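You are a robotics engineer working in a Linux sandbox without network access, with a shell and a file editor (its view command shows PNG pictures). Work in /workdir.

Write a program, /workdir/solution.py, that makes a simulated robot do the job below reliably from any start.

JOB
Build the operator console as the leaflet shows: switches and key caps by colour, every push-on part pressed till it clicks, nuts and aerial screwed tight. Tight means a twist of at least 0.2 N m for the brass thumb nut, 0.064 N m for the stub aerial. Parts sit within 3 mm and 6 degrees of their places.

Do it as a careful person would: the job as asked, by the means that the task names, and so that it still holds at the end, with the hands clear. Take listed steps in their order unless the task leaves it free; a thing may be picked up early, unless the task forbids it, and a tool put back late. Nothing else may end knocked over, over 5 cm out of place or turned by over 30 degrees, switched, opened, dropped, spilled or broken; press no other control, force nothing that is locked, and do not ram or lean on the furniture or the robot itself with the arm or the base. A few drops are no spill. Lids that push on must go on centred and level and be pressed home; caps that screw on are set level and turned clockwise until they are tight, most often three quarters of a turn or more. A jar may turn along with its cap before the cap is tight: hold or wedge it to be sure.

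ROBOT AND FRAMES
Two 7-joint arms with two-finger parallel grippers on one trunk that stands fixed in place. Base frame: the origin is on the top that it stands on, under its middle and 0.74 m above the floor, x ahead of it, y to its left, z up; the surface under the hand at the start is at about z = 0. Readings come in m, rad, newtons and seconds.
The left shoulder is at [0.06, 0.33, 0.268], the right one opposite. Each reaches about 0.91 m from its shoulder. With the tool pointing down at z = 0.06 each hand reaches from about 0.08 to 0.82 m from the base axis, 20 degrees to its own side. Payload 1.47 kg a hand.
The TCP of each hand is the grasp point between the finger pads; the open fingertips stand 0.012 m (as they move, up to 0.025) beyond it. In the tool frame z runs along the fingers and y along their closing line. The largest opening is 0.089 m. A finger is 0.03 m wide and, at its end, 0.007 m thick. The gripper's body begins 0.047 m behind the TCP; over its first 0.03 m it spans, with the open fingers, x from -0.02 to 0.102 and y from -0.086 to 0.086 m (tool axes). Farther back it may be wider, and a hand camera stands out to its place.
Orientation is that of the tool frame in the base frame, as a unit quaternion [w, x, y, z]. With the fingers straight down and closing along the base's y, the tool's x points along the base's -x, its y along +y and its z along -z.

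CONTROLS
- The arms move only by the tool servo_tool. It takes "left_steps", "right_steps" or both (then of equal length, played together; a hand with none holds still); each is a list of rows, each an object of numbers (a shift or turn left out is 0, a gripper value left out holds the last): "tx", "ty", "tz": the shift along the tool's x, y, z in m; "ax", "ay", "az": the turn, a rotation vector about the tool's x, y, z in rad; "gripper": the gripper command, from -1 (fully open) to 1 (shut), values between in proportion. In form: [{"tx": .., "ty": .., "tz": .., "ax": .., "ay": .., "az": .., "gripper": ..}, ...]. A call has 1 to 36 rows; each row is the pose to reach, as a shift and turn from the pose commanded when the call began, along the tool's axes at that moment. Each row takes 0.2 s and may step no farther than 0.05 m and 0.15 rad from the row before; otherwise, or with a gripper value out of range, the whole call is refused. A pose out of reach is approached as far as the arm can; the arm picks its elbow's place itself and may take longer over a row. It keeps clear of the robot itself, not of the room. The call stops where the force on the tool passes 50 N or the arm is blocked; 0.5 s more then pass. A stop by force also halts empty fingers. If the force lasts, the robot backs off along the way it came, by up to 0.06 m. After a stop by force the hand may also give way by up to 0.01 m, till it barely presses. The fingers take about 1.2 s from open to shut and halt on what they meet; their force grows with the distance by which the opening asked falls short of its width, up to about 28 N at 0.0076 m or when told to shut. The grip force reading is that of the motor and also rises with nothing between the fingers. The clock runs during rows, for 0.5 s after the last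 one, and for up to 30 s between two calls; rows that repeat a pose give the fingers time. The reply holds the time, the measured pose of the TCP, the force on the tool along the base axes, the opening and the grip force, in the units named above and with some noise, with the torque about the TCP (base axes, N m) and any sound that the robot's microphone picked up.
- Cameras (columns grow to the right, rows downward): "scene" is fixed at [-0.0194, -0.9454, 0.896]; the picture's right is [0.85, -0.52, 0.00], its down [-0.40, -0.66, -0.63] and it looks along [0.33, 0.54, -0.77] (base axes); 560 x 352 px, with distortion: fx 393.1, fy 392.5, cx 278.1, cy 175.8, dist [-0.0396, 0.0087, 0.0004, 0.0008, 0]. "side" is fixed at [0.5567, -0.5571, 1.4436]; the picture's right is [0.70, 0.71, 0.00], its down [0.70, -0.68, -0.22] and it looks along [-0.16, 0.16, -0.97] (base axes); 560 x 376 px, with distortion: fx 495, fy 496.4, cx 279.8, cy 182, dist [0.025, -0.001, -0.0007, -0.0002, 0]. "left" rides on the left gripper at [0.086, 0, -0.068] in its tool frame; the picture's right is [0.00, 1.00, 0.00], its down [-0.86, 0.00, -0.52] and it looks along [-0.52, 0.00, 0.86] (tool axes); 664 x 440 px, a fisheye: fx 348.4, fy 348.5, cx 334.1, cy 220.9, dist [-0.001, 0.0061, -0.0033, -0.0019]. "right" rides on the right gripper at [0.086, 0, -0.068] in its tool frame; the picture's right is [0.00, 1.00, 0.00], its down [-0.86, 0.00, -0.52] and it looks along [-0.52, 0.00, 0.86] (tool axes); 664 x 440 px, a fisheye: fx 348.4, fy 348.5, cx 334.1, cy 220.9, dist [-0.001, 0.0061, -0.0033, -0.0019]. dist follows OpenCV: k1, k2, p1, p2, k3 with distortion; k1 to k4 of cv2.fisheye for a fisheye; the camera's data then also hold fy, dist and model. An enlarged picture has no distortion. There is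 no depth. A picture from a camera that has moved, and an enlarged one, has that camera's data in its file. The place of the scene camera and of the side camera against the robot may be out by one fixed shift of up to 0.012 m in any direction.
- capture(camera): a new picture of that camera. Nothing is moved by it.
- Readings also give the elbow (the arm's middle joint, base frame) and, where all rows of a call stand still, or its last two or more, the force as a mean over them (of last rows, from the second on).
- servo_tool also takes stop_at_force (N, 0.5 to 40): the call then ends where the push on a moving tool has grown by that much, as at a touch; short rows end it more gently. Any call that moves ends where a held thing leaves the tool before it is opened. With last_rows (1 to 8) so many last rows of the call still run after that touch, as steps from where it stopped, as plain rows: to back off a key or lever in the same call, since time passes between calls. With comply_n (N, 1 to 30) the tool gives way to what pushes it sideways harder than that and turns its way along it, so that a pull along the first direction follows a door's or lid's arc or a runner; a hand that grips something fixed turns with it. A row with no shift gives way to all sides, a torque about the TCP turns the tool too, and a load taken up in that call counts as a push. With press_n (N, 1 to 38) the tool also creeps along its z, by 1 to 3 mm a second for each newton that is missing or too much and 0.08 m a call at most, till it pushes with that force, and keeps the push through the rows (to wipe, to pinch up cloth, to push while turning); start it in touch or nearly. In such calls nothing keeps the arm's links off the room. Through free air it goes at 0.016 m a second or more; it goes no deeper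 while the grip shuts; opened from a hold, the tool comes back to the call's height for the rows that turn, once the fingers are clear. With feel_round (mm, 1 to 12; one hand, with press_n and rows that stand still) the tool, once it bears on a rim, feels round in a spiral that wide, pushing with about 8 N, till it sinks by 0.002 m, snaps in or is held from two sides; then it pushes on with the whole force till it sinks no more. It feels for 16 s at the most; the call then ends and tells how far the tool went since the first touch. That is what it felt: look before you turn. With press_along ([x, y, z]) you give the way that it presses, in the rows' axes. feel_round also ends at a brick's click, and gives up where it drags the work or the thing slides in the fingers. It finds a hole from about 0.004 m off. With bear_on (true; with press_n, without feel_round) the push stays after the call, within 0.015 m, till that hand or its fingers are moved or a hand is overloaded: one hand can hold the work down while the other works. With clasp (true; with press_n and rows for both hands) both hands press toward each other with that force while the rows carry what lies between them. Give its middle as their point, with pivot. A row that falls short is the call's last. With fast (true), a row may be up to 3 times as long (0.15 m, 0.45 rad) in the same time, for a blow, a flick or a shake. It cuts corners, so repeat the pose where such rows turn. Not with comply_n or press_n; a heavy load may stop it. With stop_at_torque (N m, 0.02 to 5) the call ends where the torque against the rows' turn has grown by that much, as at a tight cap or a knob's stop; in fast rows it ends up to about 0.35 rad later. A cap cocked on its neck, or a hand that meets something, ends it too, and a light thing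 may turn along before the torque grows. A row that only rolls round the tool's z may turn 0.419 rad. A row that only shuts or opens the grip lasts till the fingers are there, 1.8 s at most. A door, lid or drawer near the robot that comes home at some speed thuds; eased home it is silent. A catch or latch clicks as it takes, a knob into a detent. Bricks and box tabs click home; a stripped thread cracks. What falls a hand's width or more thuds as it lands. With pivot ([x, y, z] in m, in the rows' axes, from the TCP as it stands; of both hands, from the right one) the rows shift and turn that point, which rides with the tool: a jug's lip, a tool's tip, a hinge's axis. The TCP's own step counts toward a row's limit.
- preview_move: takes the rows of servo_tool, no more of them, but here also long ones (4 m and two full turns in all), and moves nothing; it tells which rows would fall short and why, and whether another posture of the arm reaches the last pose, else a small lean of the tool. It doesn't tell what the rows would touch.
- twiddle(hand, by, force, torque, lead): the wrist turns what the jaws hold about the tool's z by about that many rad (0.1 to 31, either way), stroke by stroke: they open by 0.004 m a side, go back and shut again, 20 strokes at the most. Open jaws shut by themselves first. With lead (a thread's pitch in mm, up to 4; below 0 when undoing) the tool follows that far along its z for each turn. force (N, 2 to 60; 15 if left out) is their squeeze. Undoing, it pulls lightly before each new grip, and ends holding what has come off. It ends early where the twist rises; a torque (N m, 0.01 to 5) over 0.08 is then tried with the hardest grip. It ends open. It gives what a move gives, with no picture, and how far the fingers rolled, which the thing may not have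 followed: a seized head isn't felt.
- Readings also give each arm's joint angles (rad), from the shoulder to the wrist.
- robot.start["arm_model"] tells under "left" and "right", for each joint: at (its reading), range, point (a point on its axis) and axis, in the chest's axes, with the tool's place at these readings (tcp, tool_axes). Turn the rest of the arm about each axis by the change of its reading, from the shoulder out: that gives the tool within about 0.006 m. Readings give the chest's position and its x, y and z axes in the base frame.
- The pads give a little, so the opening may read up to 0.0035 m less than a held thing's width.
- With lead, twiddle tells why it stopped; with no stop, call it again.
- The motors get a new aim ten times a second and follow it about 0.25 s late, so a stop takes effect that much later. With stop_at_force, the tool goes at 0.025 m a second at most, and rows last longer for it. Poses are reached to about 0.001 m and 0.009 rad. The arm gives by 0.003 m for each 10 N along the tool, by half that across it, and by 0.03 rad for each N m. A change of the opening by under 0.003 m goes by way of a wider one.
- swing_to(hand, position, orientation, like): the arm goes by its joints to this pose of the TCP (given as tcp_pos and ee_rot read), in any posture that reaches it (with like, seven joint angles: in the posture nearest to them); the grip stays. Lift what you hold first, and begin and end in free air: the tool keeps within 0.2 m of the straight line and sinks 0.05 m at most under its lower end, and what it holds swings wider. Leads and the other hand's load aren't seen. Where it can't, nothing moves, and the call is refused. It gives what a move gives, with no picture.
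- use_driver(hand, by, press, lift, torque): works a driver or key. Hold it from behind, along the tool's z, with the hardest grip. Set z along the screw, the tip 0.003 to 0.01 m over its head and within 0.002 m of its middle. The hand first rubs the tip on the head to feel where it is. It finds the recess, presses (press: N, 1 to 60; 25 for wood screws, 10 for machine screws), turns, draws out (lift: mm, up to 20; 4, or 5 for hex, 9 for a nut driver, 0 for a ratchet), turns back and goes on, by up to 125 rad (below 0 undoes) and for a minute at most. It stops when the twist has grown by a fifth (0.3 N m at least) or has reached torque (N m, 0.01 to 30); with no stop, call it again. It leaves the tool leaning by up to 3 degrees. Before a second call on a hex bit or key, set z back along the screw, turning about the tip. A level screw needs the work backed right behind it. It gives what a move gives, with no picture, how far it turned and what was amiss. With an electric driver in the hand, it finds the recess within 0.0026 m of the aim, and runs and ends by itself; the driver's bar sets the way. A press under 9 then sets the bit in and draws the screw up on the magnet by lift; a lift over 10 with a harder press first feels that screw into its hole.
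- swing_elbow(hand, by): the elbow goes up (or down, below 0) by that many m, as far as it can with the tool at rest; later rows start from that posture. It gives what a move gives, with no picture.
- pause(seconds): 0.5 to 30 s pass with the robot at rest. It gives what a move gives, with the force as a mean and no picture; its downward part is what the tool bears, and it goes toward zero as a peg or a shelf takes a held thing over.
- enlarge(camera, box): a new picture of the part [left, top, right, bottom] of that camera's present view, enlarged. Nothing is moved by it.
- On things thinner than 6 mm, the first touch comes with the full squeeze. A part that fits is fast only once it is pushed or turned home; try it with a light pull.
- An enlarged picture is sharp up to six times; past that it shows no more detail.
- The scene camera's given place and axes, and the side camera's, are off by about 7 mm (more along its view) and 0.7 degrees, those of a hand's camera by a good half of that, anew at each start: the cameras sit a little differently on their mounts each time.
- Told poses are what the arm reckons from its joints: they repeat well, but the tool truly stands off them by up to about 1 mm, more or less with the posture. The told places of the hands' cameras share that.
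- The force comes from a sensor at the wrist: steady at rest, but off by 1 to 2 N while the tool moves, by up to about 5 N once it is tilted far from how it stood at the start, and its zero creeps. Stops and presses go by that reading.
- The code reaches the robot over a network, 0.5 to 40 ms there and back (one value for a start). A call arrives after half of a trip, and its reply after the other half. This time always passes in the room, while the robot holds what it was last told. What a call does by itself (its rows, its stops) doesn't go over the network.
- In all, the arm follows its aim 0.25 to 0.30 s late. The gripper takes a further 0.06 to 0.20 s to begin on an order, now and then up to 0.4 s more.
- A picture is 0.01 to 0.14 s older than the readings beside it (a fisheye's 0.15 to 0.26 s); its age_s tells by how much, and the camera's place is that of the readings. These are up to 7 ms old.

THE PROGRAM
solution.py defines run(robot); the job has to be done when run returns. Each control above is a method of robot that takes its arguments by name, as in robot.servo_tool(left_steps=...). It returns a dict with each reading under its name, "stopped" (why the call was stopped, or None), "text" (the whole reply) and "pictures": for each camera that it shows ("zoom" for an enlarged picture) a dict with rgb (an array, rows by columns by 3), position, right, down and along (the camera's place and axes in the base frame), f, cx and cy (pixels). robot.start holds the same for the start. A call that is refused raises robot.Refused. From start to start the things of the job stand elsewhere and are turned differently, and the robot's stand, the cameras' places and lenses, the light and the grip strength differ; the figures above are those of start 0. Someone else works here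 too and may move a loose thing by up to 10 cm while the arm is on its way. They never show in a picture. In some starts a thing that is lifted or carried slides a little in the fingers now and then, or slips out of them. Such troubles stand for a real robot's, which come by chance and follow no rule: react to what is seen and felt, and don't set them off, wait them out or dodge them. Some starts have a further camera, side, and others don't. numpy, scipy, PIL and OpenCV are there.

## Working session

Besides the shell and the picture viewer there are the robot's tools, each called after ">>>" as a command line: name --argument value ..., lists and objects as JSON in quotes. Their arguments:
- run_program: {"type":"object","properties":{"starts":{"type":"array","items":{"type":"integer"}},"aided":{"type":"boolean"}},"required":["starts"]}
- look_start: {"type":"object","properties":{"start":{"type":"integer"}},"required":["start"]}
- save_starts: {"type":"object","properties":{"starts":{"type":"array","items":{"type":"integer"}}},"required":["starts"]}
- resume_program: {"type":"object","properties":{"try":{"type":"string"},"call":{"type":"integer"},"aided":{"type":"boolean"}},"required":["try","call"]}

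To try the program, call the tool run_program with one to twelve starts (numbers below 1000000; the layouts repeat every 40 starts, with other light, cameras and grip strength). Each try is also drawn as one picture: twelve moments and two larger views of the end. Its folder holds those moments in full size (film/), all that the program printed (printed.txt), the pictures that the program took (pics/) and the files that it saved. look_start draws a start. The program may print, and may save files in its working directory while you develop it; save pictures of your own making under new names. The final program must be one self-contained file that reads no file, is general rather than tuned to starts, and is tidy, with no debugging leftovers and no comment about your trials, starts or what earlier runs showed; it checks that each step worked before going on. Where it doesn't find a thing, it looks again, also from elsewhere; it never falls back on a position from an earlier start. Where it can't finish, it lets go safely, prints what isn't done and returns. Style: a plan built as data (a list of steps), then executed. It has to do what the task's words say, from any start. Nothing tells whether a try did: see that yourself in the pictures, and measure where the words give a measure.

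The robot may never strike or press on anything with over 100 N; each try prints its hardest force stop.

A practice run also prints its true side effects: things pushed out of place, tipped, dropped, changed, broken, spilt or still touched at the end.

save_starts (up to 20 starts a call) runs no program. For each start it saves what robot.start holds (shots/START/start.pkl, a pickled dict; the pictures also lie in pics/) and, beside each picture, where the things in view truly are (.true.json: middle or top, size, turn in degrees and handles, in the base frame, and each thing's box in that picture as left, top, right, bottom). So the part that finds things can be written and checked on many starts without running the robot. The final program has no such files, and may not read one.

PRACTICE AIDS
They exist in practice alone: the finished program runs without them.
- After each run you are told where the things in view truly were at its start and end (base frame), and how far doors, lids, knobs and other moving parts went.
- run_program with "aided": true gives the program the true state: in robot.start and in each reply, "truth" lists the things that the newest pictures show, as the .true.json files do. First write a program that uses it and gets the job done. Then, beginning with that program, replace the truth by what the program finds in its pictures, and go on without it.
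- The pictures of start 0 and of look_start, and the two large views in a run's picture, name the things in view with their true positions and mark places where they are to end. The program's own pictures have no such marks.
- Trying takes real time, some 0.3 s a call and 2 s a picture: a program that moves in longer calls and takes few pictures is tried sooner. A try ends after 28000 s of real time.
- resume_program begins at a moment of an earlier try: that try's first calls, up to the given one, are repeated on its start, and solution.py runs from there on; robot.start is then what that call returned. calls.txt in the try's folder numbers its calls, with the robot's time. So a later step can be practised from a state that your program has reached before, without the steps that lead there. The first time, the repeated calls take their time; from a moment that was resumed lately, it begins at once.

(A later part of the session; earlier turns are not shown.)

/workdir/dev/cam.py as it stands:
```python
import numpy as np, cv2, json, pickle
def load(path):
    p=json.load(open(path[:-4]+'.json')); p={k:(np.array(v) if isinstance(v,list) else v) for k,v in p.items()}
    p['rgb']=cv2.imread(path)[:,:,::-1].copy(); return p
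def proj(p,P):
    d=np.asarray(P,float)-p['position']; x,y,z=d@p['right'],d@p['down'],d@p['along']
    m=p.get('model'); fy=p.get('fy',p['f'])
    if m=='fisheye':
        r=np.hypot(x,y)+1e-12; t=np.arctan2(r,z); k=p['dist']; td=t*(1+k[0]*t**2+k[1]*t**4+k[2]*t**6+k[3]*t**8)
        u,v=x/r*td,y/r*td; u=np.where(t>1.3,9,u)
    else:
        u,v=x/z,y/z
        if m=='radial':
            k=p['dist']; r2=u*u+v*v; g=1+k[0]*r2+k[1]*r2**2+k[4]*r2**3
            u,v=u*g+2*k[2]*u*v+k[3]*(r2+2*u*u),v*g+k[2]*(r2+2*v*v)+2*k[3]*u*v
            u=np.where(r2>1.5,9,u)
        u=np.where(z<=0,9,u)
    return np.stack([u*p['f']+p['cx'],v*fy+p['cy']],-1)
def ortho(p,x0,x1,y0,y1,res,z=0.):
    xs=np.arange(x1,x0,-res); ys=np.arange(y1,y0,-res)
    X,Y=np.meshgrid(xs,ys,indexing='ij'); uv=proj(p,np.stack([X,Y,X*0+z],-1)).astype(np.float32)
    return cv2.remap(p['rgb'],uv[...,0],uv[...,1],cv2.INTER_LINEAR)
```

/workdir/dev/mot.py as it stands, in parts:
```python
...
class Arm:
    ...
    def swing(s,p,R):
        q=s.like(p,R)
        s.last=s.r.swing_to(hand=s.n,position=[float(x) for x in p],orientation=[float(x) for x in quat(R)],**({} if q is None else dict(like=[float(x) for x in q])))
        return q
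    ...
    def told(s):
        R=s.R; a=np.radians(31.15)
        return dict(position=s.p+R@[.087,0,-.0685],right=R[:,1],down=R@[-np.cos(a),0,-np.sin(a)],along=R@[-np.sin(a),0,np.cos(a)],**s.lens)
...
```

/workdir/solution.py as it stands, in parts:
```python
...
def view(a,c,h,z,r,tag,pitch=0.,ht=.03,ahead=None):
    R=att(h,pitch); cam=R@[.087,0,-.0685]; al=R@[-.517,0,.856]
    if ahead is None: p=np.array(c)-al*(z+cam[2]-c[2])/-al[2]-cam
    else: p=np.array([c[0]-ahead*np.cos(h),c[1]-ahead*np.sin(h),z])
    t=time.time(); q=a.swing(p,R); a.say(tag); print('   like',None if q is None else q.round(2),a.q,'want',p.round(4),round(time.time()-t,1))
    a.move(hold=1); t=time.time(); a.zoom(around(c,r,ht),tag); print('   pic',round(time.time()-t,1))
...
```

>>> run_program --starts '[0]'

```text
start 0: the program ran to its end; ended at 81 s after 60 calls; force stops 0; side effects: none; picture: runs/006_start0/film.png
truly, at the start (base frame, m): battery pack middle [0.507, -0.023, 0.01], turned -110.0 degrees; circuit board middle [0.275, -0.595, 0.009], turned -92.0 degrees; face plate middle [0.212, -0.014, 0.009], turned -23.0 degrees; rumble motor middle [0.421, -0.129, 0.011], turned -118.0 degrees; brass thumb nut middle [0.526, 0.077, 0.008], turned -148.0 degrees; rumble motor middle [0.487, -0.37, 0.011], turned 29.0 degrees; brass thumb nut middle [0.486, -0.212, 0.008], turned -102.0 degrees; joystick module middle [0.487, -0.096, 0.018], turned -63.0 degrees; joystick grip middle [0.15, -0.621, 0.019], turned 28.0 degrees; encoder module middle [0.351, -0.779, 0.017], turned -2.0 degrees; speed knob middle [0.382, -0.717, 0.008], turned 0.0 degrees; green key switch middle [0.349, -0.598, 0.016], turned -99.0 degrees; green key cap middle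 [0.376, -0.48, 0.007], turned -55.0 degrees; yellow key switch middle [0.415, -0.505, 0.016], turned -87.0 degrees; yellow key cap middle [0.523, -0.603, 0.007], turned -67.0 degrees; blue key switch middle [0.446, -0.604, 0.016], turned -102.0 degrees
truly, at the end (base frame, m): battery pack middle [0.507, -0.023, 0.01], turned -110.0 degrees; circuit board middle [0.275, -0.595, 0.009], turned -92.0 degrees; face plate middle [0.212, -0.014, 0.009], turned -23.0 degrees; rumble motor middle [0.421, -0.129, 0.011], turned -118.0 degrees; brass thumb nut middle [0.526, 0.077, 0.008], turned -148.0 degrees; rumble motor middle [0.487, -0.37, 0.011], turned 29.0 degrees; brass thumb nut middle [0.486, -0.212, 0.008], turned -102.0 degrees; joystick module middle [0.487, -0.096, 0.018], turned -63.0 degrees; joystick grip middle [0.15, -0.621, 0.019], turned 28.0 degrees; encoder module middle [0.351, -0.779, 0.017], turned -2.0 degrees; speed knob middle [0.382, -0.717, 0.008], turned 0.0 degrees; green key switch middle [0.349, -0.598, 0.016], turned -99.0 degrees; green key cap middle [0.376, -0.48, 0.007], turned -55.0 degrees; yellow key switch middle [0.415, -0.505, 0.016], turned -87.0 degrees; yellow key cap middle [0.523, -0.603, 0.007], turned -67.0 degrees; blue key switch middle [0.446, -0.604, 0.016], turned -102.0 degrees
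423 -0.5949  0.1301] rv=[ 0.1 -0.1  0. ] F=[0.6 0.  0.5] T=[0.   0.08 0.  ] w=0.0887 gf=0.1 stop=None []
   like [-0.97 -0.36 -0.    2.7   0.    0.8   2.17] [-0.993 -0.358  0.024  2.704  0.016  0.798  2.159] want [ 0.2421 -0.595   0.13  ] 4.6
   pic 1.3
[46.6] board p=[ 0.2747 -0.628   0.1304] rv=[ 0.1 -0.1 90.2] F=[0.1 0.  0.4] T=[-0.02  0.02  0.01] w=0.0887 gf=0.1 stop=None []
   like [-0.95 -0.19 -0.    2.55  0.    0.78  0.63] [-0.901 -0.194 -0.047  2.553 -0.01   0.782  0.628] want [ 0.275  -0.6279  0.13  ] 2.0
   pic 1.4
[49.9] board p=[ 0.308  -0.5945  0.1298] rv=[  -0.    -0.4 -179.9] F=[ 0.1 -0.2  0. ] T=[0.03 0.01 0.  ] w=0.0887 gf=0.2 stop=None []
   like [-0.82 -0.21 -0.    2.57  0.    0.78 -0.82] [-0.801 -0.211 -0.016  2.573 -0.007  0.778 -0.813] want [ 0.3079 -0.5951  0.13  ] 1.8
   pic 1.2
[53.4] board p=[ 0.275  -0.562   0.1298] rv=[ -0.   -0.  -90.1] F=[0.  0.2 0.3] T=[-0.04  0.    0.  ] w=0.0887 gf=0.1 stop=None []
   like [-0.82 -0.38 -0.    2.72  0.    0.8  -2.4 ] [-0.784 -0.379 -0.042  2.719 -0.021  0.801 -2.375] want [ 0.275  -0.5621  0.13  ] 1.5
   pic 1.3
[60.8] boardtop p=[ 0.3134 -0.5946  0.1496] rv=[ 0.  31.1  0.2] F=[ 0.  -0.1  0.2] T=[ 0.01 -0.03  0.04] w=0.0887 gf=0.1 stop=None []
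   like [-0.63  0.1   0.02  2.16 -0.31  1.35  2.66] [-0.703  0.106  0.087  2.155 -0.319  1.351  2.669] want [ 0.3136 -0.595   0.15  ] 4.4
   pic 1.0
[68.3] plate p=[ 0.184  -0.0023  0.1697] rv=[ -0.1   0.2 -22.7] F=[0.1 0.  0.4] T=[0.   0.01 0.  ] w=0.0887 gf=0.0 stop=None []
   like [ 1.21 -0.33 -0.    2.55  0.    0.92 -1.53] [ 1.173 -0.328  0.031  2.548  0.017  0.922 -1.552] want [ 0.1844 -0.0023  0.17  ] 2.7
   pic 1.2
[74.2] plate p=[ 0.2242 -0.0416  0.1701] rv=[1.000e-01 0.000e+00 1.144e+02] F=[ 0.1 -0.1  0.3] T=[0.03 0.02 0.  ] w=0.0887 gf=0.1 stop=None []
   like [ 1.05 -0.4  -0.    2.61  0.    0.93  2.19] [ 0.993 -0.4    0.058  2.608  0.03   0.934  2.173] want [ 0.2245 -0.0413  0.17  ] 2.6
   pic 1.1
[77.2] plate p=[ 0.242  -0.0138  0.1693] rv=[  0.4   0.2 179.9] F=[0.3 0.  0.2] T=[-0.01  0.07  0.  ] w=0.0887 gf=0.1 stop=None []
   like [ 1.05 -0.28 -0.    2.51  0.    0.92  1.05] [ 1.03  -0.274  0.016  2.501  0.009  0.918  1.044] want [ 0.242 -0.014  0.17 ] 1.2
   pic 1.2
[80.2] platetop p=[0.177  0.0013 0.2199] rv=[-41.8   8.5 151.9] F=[0.  0.1 0. ] T=[-0.01  0.04 -0.05] w=0.0887 gf=0.1 stop=None []
   like [ 1.51 -0.26  0.03  2.38 -0.52  1.28  2.15] [ 1.436 -0.262  0.098  2.377 -0.499  1.269  2.14 ] want [0.1767 0.001  0.22  ] 1.1
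   pic 1.3
```

```bash
cd /workdir; cat > dev/mont.py <<'E'
import sys,pickle,cv2,numpy as np
def mont(ims,cols,out,size=None):
    size=size or ims[0].shape[1]
    ims=[cv2.resize(i,(size,int(size*i.shape[0]/i.shape[1])),interpolation=cv2.INTER_AREA) for i in ims]
    H=max(i.shape[0] for i in ims); ims=[np.pad(i,((0,H-i.shape[0]),(0,0),(0,0))) for i in ims]
    while len(ims)%cols: ims.append(ims[0]*0)
    cv2.imwrite(out,np.vstack([np.hstack(ims[i:i+cols]) for i in range(0,len(ims),cols)])[:,:,::-1])
if __name__=='__main__':
    L=pickle.load(open(sys.argv[1],'rb')); idx=eval(sys.argv[2]) if len(sys.argv)>2 else range(len(L))
    ims=[]
    for i in idx:
        if i>=len(L): break
        im=L[i]['rgb'].copy(); cv2.putText(im,f"{i} {L[i].get('tag','')}",(5,25),0,.9,(255,255,0),2); ims.append(im)
    mont(ims,int(sys.argv[3]) if len(sys.argv)>3 else 4,'/workdir/tmp/a.png',int(sys.argv[4]) if len(sys.argv)>4 else 400)
E
python3 dev/mont.py runs/006_start0/log.pkl "[0,1,2,3,4,5,10,11,14,15,16,18]" 4 420
```

```text
(no output)
```

View /workdir/tmp/a.png

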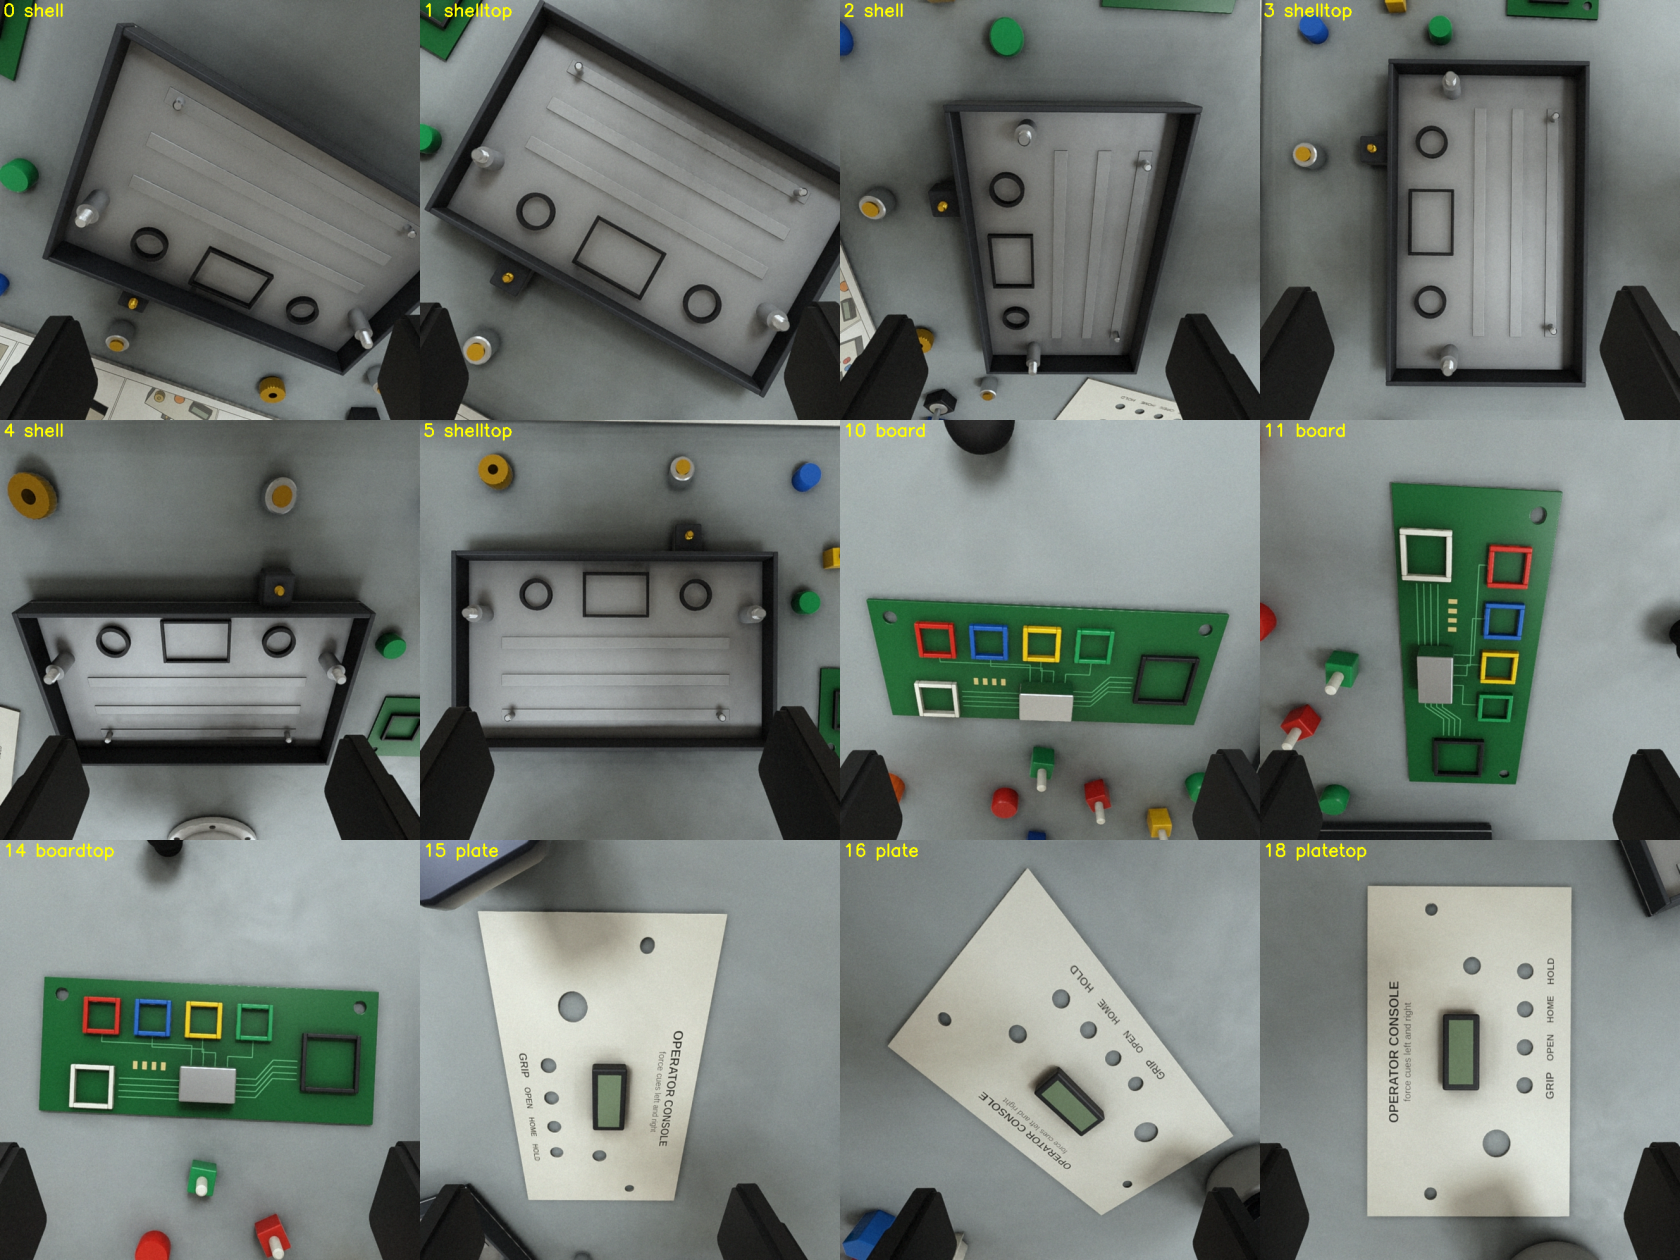

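```bash
cd /workdir; cat > dev/grid.py <<'E'
from cam import *
def grid(p,c,yaw,hx,hy,z,res=.00025,step=.01):
    # object x to the right, object y up
    us=np.arange(-hx,hx,res); vs=np.arange(hy,-hy,-res); U,V=np.meshgrid(us,vs)
    X=c[0]+U*np.cos(yaw)-V*np.sin(yaw); Y=c[1]+U*np.sin(yaw)+V*np.cos(yaw)
    uv=proj(p,np.stack([X,Y,X*0+z],-1)).astype(np.float32)
    im=cv2.remap(p['rgb'],uv[...,0],uv[...,1],cv2.INTER_CUBIC)
    im=(255*(im/255.)**.7).astype(np.uint8)
    for a in np.arange(-20,21)*step:
        for b in np.arange(-20,21)*step:
            cv2.circle(im,(int(round((a+hx)/res)),int(round((hy-b)/res))),1 if a and b else 2,(255,0,255),-1)
        cv2.putText(im,str(int(round(a*1000))),(int((a+hx)/res)-10,12),0,.35,(255,255,0),1)
        cv2.putText(im,str(int(round(a*1000))),(0,int((hy-a)/res)+4),0,.35,(255,255,0),1)
    return im
E
python3 - <<'E'
import sys; sys.path.insert(0,'/workdir/dev')
from grid import *
L=pickle.load(open('/workdir/runs/006_start0/log.pkl','rb'))
a=grid(L[5],(.35,-.325),-np.pi/2,.15,.115,.004)
b=grid(L[14],(.275,-.595),np.radians(-92),.15,.05,.003)
c=grid(L[18],(.212,-.014),np.radians(-23),.15,.09,.003)
cv2.imwrite('/workdir/tmp/a.png',np.vstack([a,b])[:,:,::-1]);cv2.imwrite('/workdir/tmp/b.png',c[:,:,::-1])
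E
```

```text
(no output)
```

View /workdir/tmp/a.png

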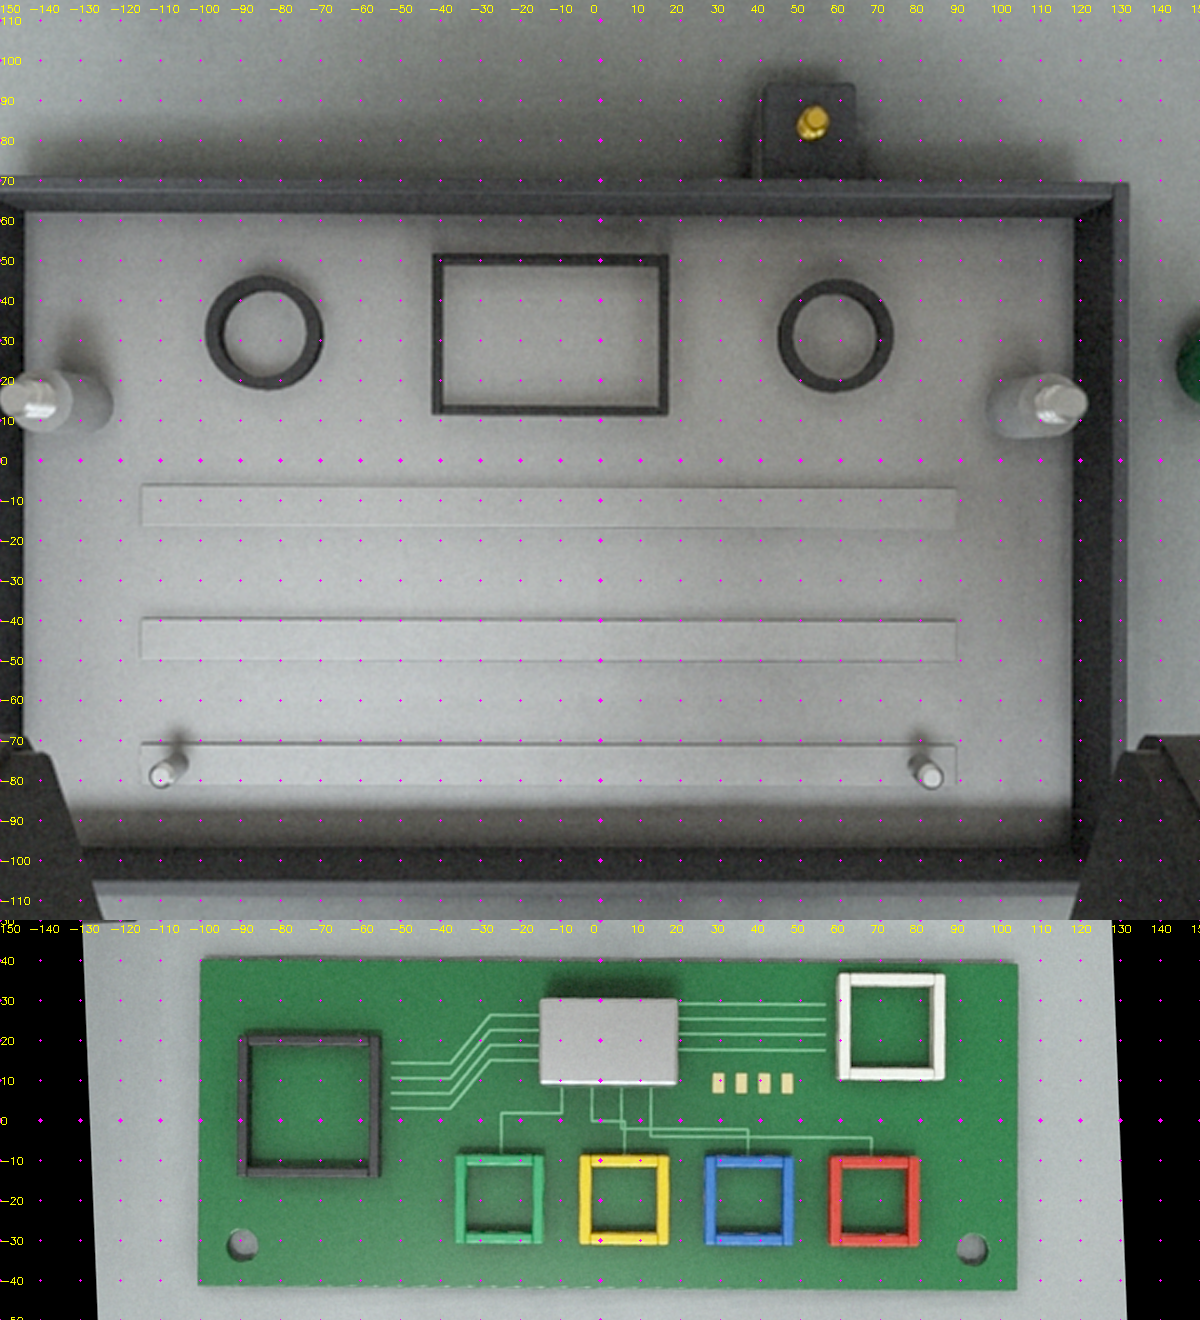

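View /workdir/tmp/b.png

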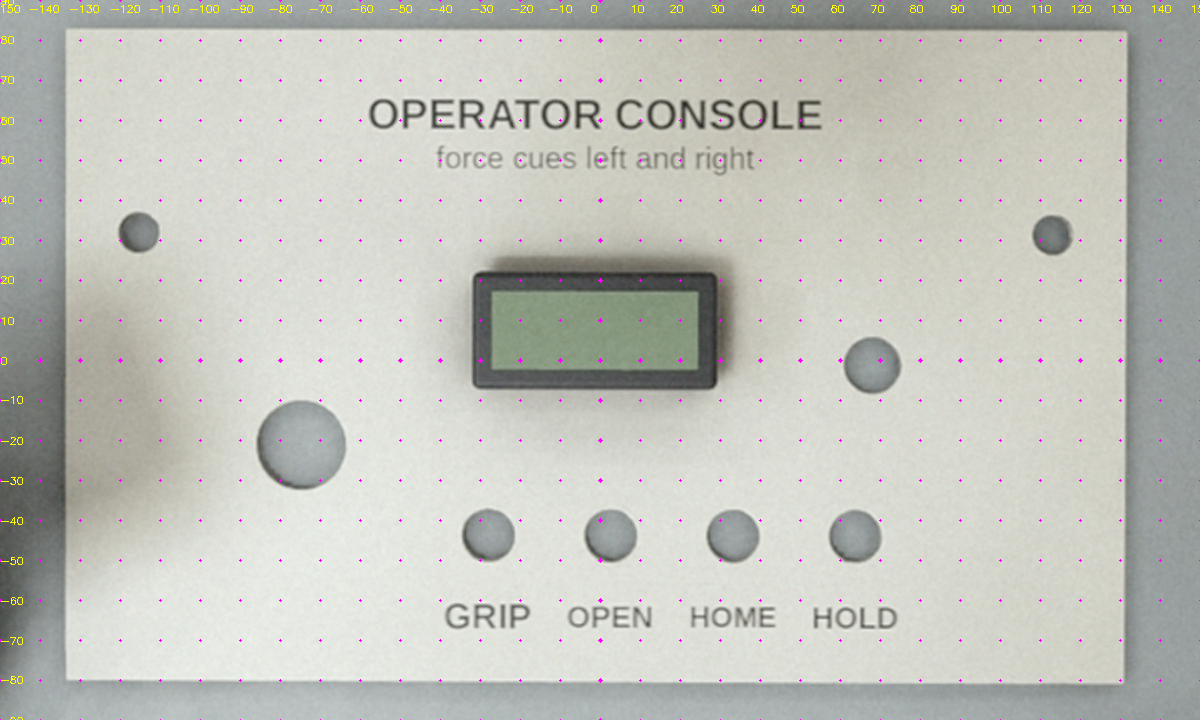

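```bash
cd /workdir; cat > dev/vis.py <<'E'
import numpy as np, cv2
from scipy.spatial.transform import Rotation as Rot
MM=.001
COL=dict(table=(1,1,1),black=(.25,.23,.23),grey=(1.05,1,1),metal=(1.15,1.1,1.1),white=(1.5,1.4,1.3),cream=(1.45,1.35,1.22),pcb=(.15,.55,.25),
 red=(1.2,.15,.15),blue=(.2,.5,1.1),yellow=(1.4,1.05,.1),green=(.2,.8,.4),orange=(1.4,.55,.1),brass=(1.1,.7,.1),lcd=(.7,.85,.6),hole=(.7,.7,.7),can=(1.1,1.02,1.05))
def pose(x,y,z=0.,yaw=0.):
    T=np.eye(4); c,s=np.cos(yaw),np.sin(yaw); T[:2,:2]=[[c,-s],[s,c]]; T[:3,3]=x,y,z; return T
def nudge(v):
    T=np.eye(4); T[:3,3]=v[:3]; T[:3,:3]=Rot.from_rotvec(v[3:]).as_matrix(); return T
def app(T,P): return P@T[:3,:3].T+T[:3,3]
inv=np.linalg.inv
class Solid:
    def __init__(s,colour,at,z,size,bore=None,top=None,n=None):
        s.colour=colour; s.at=np.array(at,float)*MM; s.z0,s.z1=z[0]*MM,z[1]*MM
        s.round=np.ndim(size)==0
        s.half=np.ones(2)*size*MM/2; s.top=s.half if top is None else np.ones(2)*top*MM/2
        s.bore=None if bore is None else np.ones(2)*bore*MM/2
        s.n=n
    def span(s,o,d,lo,hi):
        k=24 if s.round else 4; a=np.arange(k)*2*np.pi/k; n=np.c_[np.cos(a),np.sin(a)]
        r0,r1=(np.full(k,h[0]) if s.round else np.abs(n)@h for h in(lo,hi))
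        sl=(r0-r1)/(s.z1-s.z0)
        N=np.vstack([np.c_[n,sl],[0,0,1],[0,0,-1]]); c=np.r_[n@s.at+r0+sl*s.z0,s.z1,-s.z0]
        den=d@N.T; den[np.abs(den)<1e-12]=1e-12; t=(c-N@o)/den
        return np.where(den<0,t,-np.inf).max(1),np.where(den>0,t,np.inf).min(1)
    def hit(s,o,d):
        a,b=s.span(o,d,s.half,s.top)
        if s.bore is not None:
            c,e=s.span(o,d,s.bore,s.bore); a=np.where((c<=a+1e-9)&(e>a),e+1e-9,a)
        return np.where((a<b)&(a>0),a,np.inf)
    def outline(s,eye,gap):
        P=[];T=[]
        for lo,hi in [(s.half,s.top)]+([] if s.bore is None else [(s.bore,s.bore)]):
            if s.round:
                k=int(np.clip(round(2*np.pi*round(lo[0],3)/gap),16,60)); a=np.arange(k)*2*np.pi/k; u=np.c_[np.cos(a),np.sin(a),a*0]
                for r,z in ((lo[0],s.z0),(hi[0],s.z1)):
                    P.append(u*r+[*s.at,z]); T.append(u[:,[1,0,2]]*[-1,1,0])
                v=eye[:2]-s.at; dist=np.hypot(*v); reach=lo[0]+(hi[0]-lo[0])*(eye[2]-s.z0)/(s.z1-s.z0)
                lines=[]
                if dist>abs(reach):
                  for sg in(1,-1):
                    b=np.arctan2(v[1],v[0])+sg*np.arccos(reach/dist); w=np.array([np.cos(b),np.sin(b)])
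                    lines.append((np.r_[s.at+w*lo[0],s.z0],np.r_[s.at+w*hi[0],s.z1]))
            else:
                c=np.array([[1,1],[-1,1],[-1,-1],[1,-1]]); A=np.c_[s.at+c*lo,[s.z0]*4]; B=np.c_[s.at+c*hi,[s.z1]*4]
                lines=[(X[i],Y[j]) for i in range(4) for X,Y,j in((A,A,i-1),(B,B,i-1),(A,B,i))]
            if s.n is None or len(s.n)<64: pass
            for a,b in lines:
                L=np.linalg.norm(b-a); k=int(min(round(round(L,3)/gap+.013),40))
                if k>=2: P.append(a+np.outer((np.arange(k)+1)/(k+1),b-a)); T.append(np.tile((b-a)/L,(k,1)))
        return np.vstack(P),np.vstack(T)
def cast(solids,o,d):
    t=np.array([s.hit(o,d) for s in solids]); i=t.argmin(0); t=t.min(0); return np.where(np.isfinite(t),i,-1),t
class View:
    def __init__(s,p,mount=np.eye(4)):
        s.p=p; s.told=np.eye(4); R=np.c_[p['right'],p['down'],p['along']]; s.told[:3,:3]=Rot.from_matrix(R).as_matrix(); s.told[:3,3]=p['position']
        s.T=s.told@mount; s.f=p['f']; s.c=np.array([p['cx'],p['cy']]); s.img=cv2.GaussianBlur(p['rgb'].astype(np.float32),(0,0),.8)
        s.white=np.median(s.img.reshape(-1,3),0)
    def px(s,Pc): return Pc[:,:2]/np.maximum(Pc[:,2:],1e-3)*s.f+s.c
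    def at(s,uv): return cv2.remap(s.img,uv[...,0].astype(np.float32),uv[...,1].astype(np.float32),cv2.INTER_LINEAR,borderMode=cv2.BORDER_REPLICATE)
def samples(solids,eye,gap):
    o=[s.outline(eye,gap) for s in solids]; return np.vstack([a for a,b in o]),np.vstack([b for a,b in o])
def contour(view,solids,C,gap,ground='table',others=()):
    """C: object -> camera"""
    Ci=inv(C); eye=Ci[:3,3]; P,T=samples(solids,eye,gap)
    Pc=app(C,P); uv=view.px(Pc); t=view.px(app(C,P+T*1e-4))-uv; ln=np.linalg.norm(t,axis=1)+1e-9; t/=ln[:,None]; n=t[:,::-1]*[-1,1]
    h,w=view.img.shape[:2]; ok=(uv>4).all(1)&(uv<[w-5,h-5]).all(1)&(Pc[:,2]>.02)&(ln>.25e-4*view.f/np.abs(Pc[:,2]))
    idx=np.nonzero(ok)[0]; uv,n,z=uv[idx],n[idx],Pc[idx,2]
    names=[s.colour for s in solids]+[ground]; cols=np.array([COL[c] for c in names])
    off=(.00025*view.f/z)[:,None]*n; side=[];dep=[]
    for k in(-1,1):
        d=np.c_[(uv+k*off-view.c)/view.f,np.ones(len(uv))]@Ci[:3,:3].T; i,tt=cast(solids,eye,d); side.append(i); dep.append(tt)
    near=np.minimum(*dep); diff=cols[side[1]]-cols[side[0]]
    keep=(np.abs(near-z)<.0015)&(np.linalg.norm(diff,axis=1)>.25)
    for so,Co in others:
        Oi=inv(Co); d=np.c_[(uv-view.c)/view.f,np.ones(len(uv))]@Oi[:3,:3].T; keep&=cast(so,Oi[:3,3],d)[1]>z
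    return idx[keep],P[idx[keep]],uv[keep],n[keep],diff[keep]
def search(view,uv,n,diff,reach):
    r=int(np.ceil(reach))+2; k=np.arange(-r,r+1.); t=n[:,::-1]*[1,-1]
    prof=sum(view.at(uv[:,None]+k[None,:,None]*n[:,None]+j*t[:,None]) for j in(-1.5,0,1.5))/3/view.white
    g=(prof[:,2:]-prof[:,:-2])/2; u=diff/np.linalg.norm(diff,axis=1)[:,None]
    ch=lambda a:a-.6*a.mean(-1,keepdims=True)
    u=ch(u); u/=np.linalg.norm(u,axis=1)[:,None]
    s=np.einsum('nkc,nc->nk',ch(g),u); kk=k[1:-1]
    peak=(s[:,1:-1]>=s[:,:-2])&(s[:,1:-1]>s[:,2:]); sc=np.where(peak,s[:,1:-1],0)*np.exp(-.5*(kk[1:-1]/reach)**2)
    j=sc.argmax(1)+1; i=np.arange(len(j)); a,b,c=s[i,j-1],s[i,j],s[i,j+1]
    d=kk[j]+np.clip(.5*(a-c)/np.minimum(a-2*b+c,-1e-9),-.5,.5)
    return d,np.where(sc.max(1)>0,b,0)/np.linalg.norm(ch(diff),axis=1)
def solve(terms,x,sigma,reaches,gap=.002,minq=.04,verbose=False,geom=False):
    """terms(x): list of (view, solids, object->camera)"""
    x=np.array(x,float); x0=x.copy(); sigma=np.array(sigma,float)
    for reach in reaches:
        obs=[]
        for view,solids,C,*rest in terms(x):
            idx,P,uv,n,diff=contour(view,solids,C,gap,*rest)
            if len(idx)==0: obs.append(None); continue
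            mmpx=np.median(app(C,P)[:,2])/view.f
            rp=max(1.5,reach/mmpx); d,q=search(view,uv,n,diff,rp); obs.append((idx,P,uv+d[:,None]*n,n,q>minq,rp,inv(C)[:3,3]))
        def res(x):
            out=[]
            for o,(view,solids,C,*_) in zip(obs,terms(x)):
                if o is None: continue
                P=o[1]
                if geom:
                    Q=samples(solids,o[6],gap)[0]
                    if len(Q)>o[0].max() and np.abs(Q[o[0]]-P).max()<.0005: P=Q[o[0]]
                out.append(((view.px(app(C,P))-o[2])*o[3]).sum(1))
            return np.concatenate(out)
        good=np.concatenate([o[4] for o in obs if o]); rp=np.concatenate([np.full(len(o[4]),o[5]) for o in obs if o])
        r=res(x); J=np.array([(res(x+np.eye(len(x))[i]*1e-6)-r)/1e-6 for i in range(len(x))]).T; dx=np.zeros(len(x))
        for it in range(5):
            e=r+J@dx; sc=np.maximum(.6,rp/(1.5+it)); w=good/(1+(e/sc)**2)**2/np.maximum(1,rp/4)**2
            H=J.T@(J*w[:,None])+np.diag(sigma**-2); dx=-np.linalg.solve(H,J.T@(w*r)+(x-x0)*sigma**-2)
        x=x+dx; e=r+J@dx
        if verbose: print(f'reach {reach} n={len(e)} good={good.mean():.2f} med={np.median(np.abs(e[good])):.2f} in1={(good&(np.abs(e)<1)).mean():.2f}')
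    return x,dict(match=(good&(np.abs(e)<1.5)).mean(),sd=np.sqrt(np.diag(inv(H))),obs=obs,e=e,good=good)
def draw(view,items,scale=1,gap=.002):
    im=cv2.resize(view.p['rgb'],None,fx=scale,fy=scale,interpolation=cv2.INTER_CUBIC)
    for solids,C in items:
        uv=contour(view,solids,C,gap)[2]
        for u in (uv+.5)*scale-.5: cv2.circle(im,(int(round(u[0])),int(round(u[1]))),1 if scale>1 else 0,(255,0,255),-1)
    return im
E
cat > dev/geo1.py <<'E'
import sys,pickle; sys.path.insert(0,'/workdir/dev')
from vis import *
from mont import mont
L=pickle.load(open('/workdir/runs/006_start0/log.pkl','rb')); V=[View(p) for p in L]
G=dict(wx=260,wy=160,wz=28,wt=4,fz=4,rx=70,ry=48,ro=28,ri=22,rh=10,bx=58,by=39,bix=52,biy=34,byc=48,bh=8,ax=62,ay=92,aw=22,az=20,asd=6,asz=28,
 pt=2.5,sx=-26,sy=-19,sp=30,so=21,si=16,sh=7,jx=-72,jy=4,jo=34.5,ji=29,jh=7,ex=68,ey=23,eo=25,ei=20,eh=7,cx=0,cy=19,cw=32,cd=21,ch=17,hx=90,hy=-31,hd=7.5,
 ft=3,dx=0,dy=8,dw=56,dd=27,dh=17,lw=48,ld=18,nx=112,ny=32,nd=10,kx=-26,ky=-42,kp=30,kd=13,Jx=-72,Jy=-21,Jd=22,Ex=68,Ey=0,Ed=14)
def models(g):
    S=Solid; g=type('G',(),g)
    shell=[S('black',(0,0),(0,g.wz),(g.wx,g.wy),(g.wx-2*g.wt,g.wy-2*g.wt)),S('grey',(0,0),(0,g.fz),(g.wx-2*g.wt,g.wy-2*g.wt)),
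      S('black',(-g.rx,g.ry),(g.fz,g.rh),g.ro,g.ri),S('black',(g.rx,g.ry),(g.fz,g.rh),g.ro,g.ri),S('black',(0,g.byc),(g.fz,g.bh),(g.bx,g.by),(g.bix,g.biy)),
      S('black',(g.ax,g.ay),(0,g.az),(g.aw,g.aw)),S('brass',(g.ax,g.ay),(g.az,g.asz),g.asd)]
    board=[S('pcb',(0,0),(0,g.pt),(200,80))]+[S(c,(g.sx+i*g.sp,g.sy),(g.pt,g.sh),(g.so,g.so),(g.si,g.si)) for i,c in enumerate(['green','yellow','blue','red'])]+[
      S('black',(g.jx,g.jy),(g.pt,g.jh),(g.jo,g.jo),(g.ji,g.ji)),S('white',(g.ex,g.ey),(g.pt,g.eh),(g.eo,g.eo),(g.ei,g.ei)),S('can',(g.cx,g.cy),(g.pt,g.ch),(g.cw,g.cd))]+[S('hole',(k*g.hx,g.hy),(g.pt-1,g.pt+.01),g.hd) for k in(1,-1)]
    H=lambda x,y,d:S('hole',(x,y),(g.ft-.01,g.ft+.01),d)
    plate=[S('cream',(0,0),(0,g.ft),(260,160)),S('black',(g.dx,g.dy),(g.ft,g.dh),(g.dw,g.dd)),S('lcd',(g.dx,g.dy),(g.dh-.01,g.dh+.02),(g.lw,g.ld)),H(g.nx,g.ny,g.nd),H(-g.nx,g.ny,g.nd),H(g.Jx,g.Jy,g.Jd),H(g.Ex,g.Ey,g.Ed)]+[H(g.kx+i*g.kp,g.ky,g.kd) for i in range(4)]
    return shell,board,plate
which=[0]*10+[1]*5+[2]*4; K=list(G)
M0=models(G)
def mk(mode):
    def terms(x):
        M=models(dict(zip(K,x[15:15+len(K)]*1000))) if mode else M0
        m=nudge(x[:6]); out=[]
        for i,(v,w) in enumerate(zip(V,which)):
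            e=nudge(x[15+len(K)+6*i:][:6]) if mode==2 else np.eye(4)
            out.append((v,M[w],inv(v.told@m@e)@pose(x[6+3*w],x[7+3*w],0,x[8+3*w])))
        return out
    return terms
x=np.r_[np.zeros(6),.334,-.312,-np.pi/2,.275,-.595,np.radians(-92),.212,-.014,np.radians(-23)]
sg=[.005]*3+[.01]*3+[.01,.01,.05]*3
x,info=solve(mk(0),x,sg,[.008,.005,.003,.002],gap=.004,verbose=True); print(x.round(4))
x=np.r_[x,np.array(list(G.values()))*MM]; sg+= [.003]*len(K)
x,info=solve(mk(1),x,sg,[.003,.002,.0015,.001,.001],gap=.003,verbose=True,geom=True); print(x[:15].round(4))
x=np.r_[x,np.zeros(6*len(V))]; sg+=([.0003]*3+[.001]*3)*len(V)
x,info=solve(mk(2),x,sg,[.001,.0007],gap=.003,verbose=True,geom=True); print(x[:15].round(4))
print({k:round(v*1000,2) for k,v in zip(K,x[15:].tolist())}); print((x[15+len(K):].reshape(-1,6)*1000).round(1))
T=mk(2)(x); pickle.dump([(L[i],T[i][2]) for i in range(len(V))],open('/workdir/tmp/fit1.pkl','wb'))
mont([draw(T[i][0],[T[i][1:]]) for i in(4,2,10,16)],2,'/workdir/tmp/a.png')
E
time python3 dev/geo1.py
```

```text
reach 0.008 n=8885 good=0.97 med=1.84 in1=0.32
reach 0.005 n=8833 good=0.98 med=1.66 in1=0.34
reach 0.003 n=8871 good=0.95 med=1.49 in1=0.38
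reach 0.002 n=8869 good=0.90 med=1.18 in1=0.41
[ 2.0000e-03 -1.2000e-03  6.9000e-03 -1.2000e-03 -3.0000e-04  9.9000e-03
  3.3340e-01 -3.1510e-01 -1.5806e+00  2.7380e-01 -5.9500e-01 -1.6198e+00
  2.1010e-01 -1.6200e-02 -4.1610e-01]
reach 0.003 n=10103 good=0.96 med=0.42 in1=0.77
reach 0.002 n=9932 good=0.94 med=0.34 in1=0.80
reach 0.0015 n=9981 good=0.93 med=0.31 in1=0.81
reach 0.001 n=9983 good=0.93 med=0.30 in1=0.81
reach 0.001 n=9986 good=0.93 med=0.30 in1=0.81
[ 1.9000e-03 -2.0000e-03  5.6000e-03 -6.1000e-03  1.0000e-04  1.0100e-02
  3.3390e-01 -3.1470e-01 -1.5861e+00  2.7340e-01 -5.9500e-01 -1.6230e+00
  2.1060e-01 -1.4400e-02 -4.1580e-01]
reach 0.001 n=9993 good=0.93 med=0.12 in1=0.88
reach 0.0007 n=10011 good=0.92 med=0.10 in1=0.88
[ 8.0000e-04 -2.0000e-03  5.4000e-03 -5.8000e-03  4.2000e-03  0.0000e+00
  3.3380e-01 -3.1510e-01 -1.5761e+00  2.7340e-01 -5.9500e-01 -1.6118e+00
  2.1100e-01 -1.4600e-02 -4.0520e-01]
{'wx': 260.6, 'wy': 160.12, 'wz': 30.94, 'wt': 3.71, 'fz': 8.84, 'rx': 68.2, 'ry': 47.15, 'ro': 27.0, 'ri': 20.7, 'rh': 14.12, 'bx': 56.66, 'by': 38.82, 'bix': 51.86, 'biy': 33.72, 'byc': 47.15, 'bh': 12.78, 'ax': 60.18, 'ay': 94.42, 'aw': 20.7, 'az': 21.82, 'asd': 5.1, 'asz': 28.37, 'pt': 3.54, 'sx': -25.98, 'sy': -18.23, 'sp': 30.13, 'so': 21.32, 'si': 16.21, 'sh': 6.88, 'jx': -72.24, 'jy': 4.01, 'jo': 34.5, 'ji': 29.34, 'jh': 6.9, 'ex': 68.45, 'ey': 23.96, 'eo': 25.45, 'ei': 20.19, 'eh': 6.76, 'cx': 0.16, 'cy': 19.18, 'cw': 31.88, 'cd': 19.77, 'ch': 16.84, 'hx': 88.72, 'hy': -29.24, 'hd': 6.1, 'ft': 3.77, 'dx': 0.16, 'dy': 6.06, 'dw': 55.98, 'dd': 27.4, 'dh': 18.18, 'lw': 48.37, 'ld': 18.35, 'nx': 112.03, 'ny': 30.02, 'nd': 9.76, 'kx': -25.91, 'ky': -44.02, 'kp': 30.0, 'kd': 12.89, 'Jx': -71.98, 'Jy': -22.02, 'Jd': 21.93, 'Ex': 68.08, 'Ey': -2.03, 'Ed':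 13.85}
[[ 0.1 -0.  -0.1  0.7 -0.9 -1.2]
 [-0.1  0.  -0.1  0.  -0.9 -0.1]
 [ 0.1  0.1  0.2  1.5  0.5 -1. ]
 [-0.2  0.1 -0.1  0.6 -0.7 -0.7]
 [ 0.2  0.   0.3  0.2 -0.3  3.6]
 [ 0.1 -0.3 -0.4  1.2  1.   0.4]
 [ 0.2 -0.1 -0.6 -1.8  0.8 -0.1]
 [-0.3  0.2  0.5 -1.3 -0.5 -0.3]
 [-0.1  0.1 -0.1 -1.  -0.1 -1.4]
 [-0.2  0.1  0.3 -0.6 -1.1  0.1]
 [-0.  -0.1 -0.1  0.   0.1 -0.3]
 [ 0.1 -0.2  0.1  0.4  0.4 -0.2]
 [-0.  -0.1  0.  -0.2  0.2  0.6]
 [ 0.  -0.1 -0.4 -0.4  0.1  0. ]
 [-0.1  0.1 -0.2 -0.1 -0.2  0.3]
 [ 0.2  0.3  0.1 -1.1  0.5 -0.2]
 [ 0.1  0.1  0.2  0.6  0.  -0.7]
 [ 0.2  0.3  0.3  0.3  1.1  0.5]
 [-0.1 -0.2 -0.2  1.  -0.2  0.5]]
real	0m29.369s
user	0m30.148s
sys	0m0.224s
```

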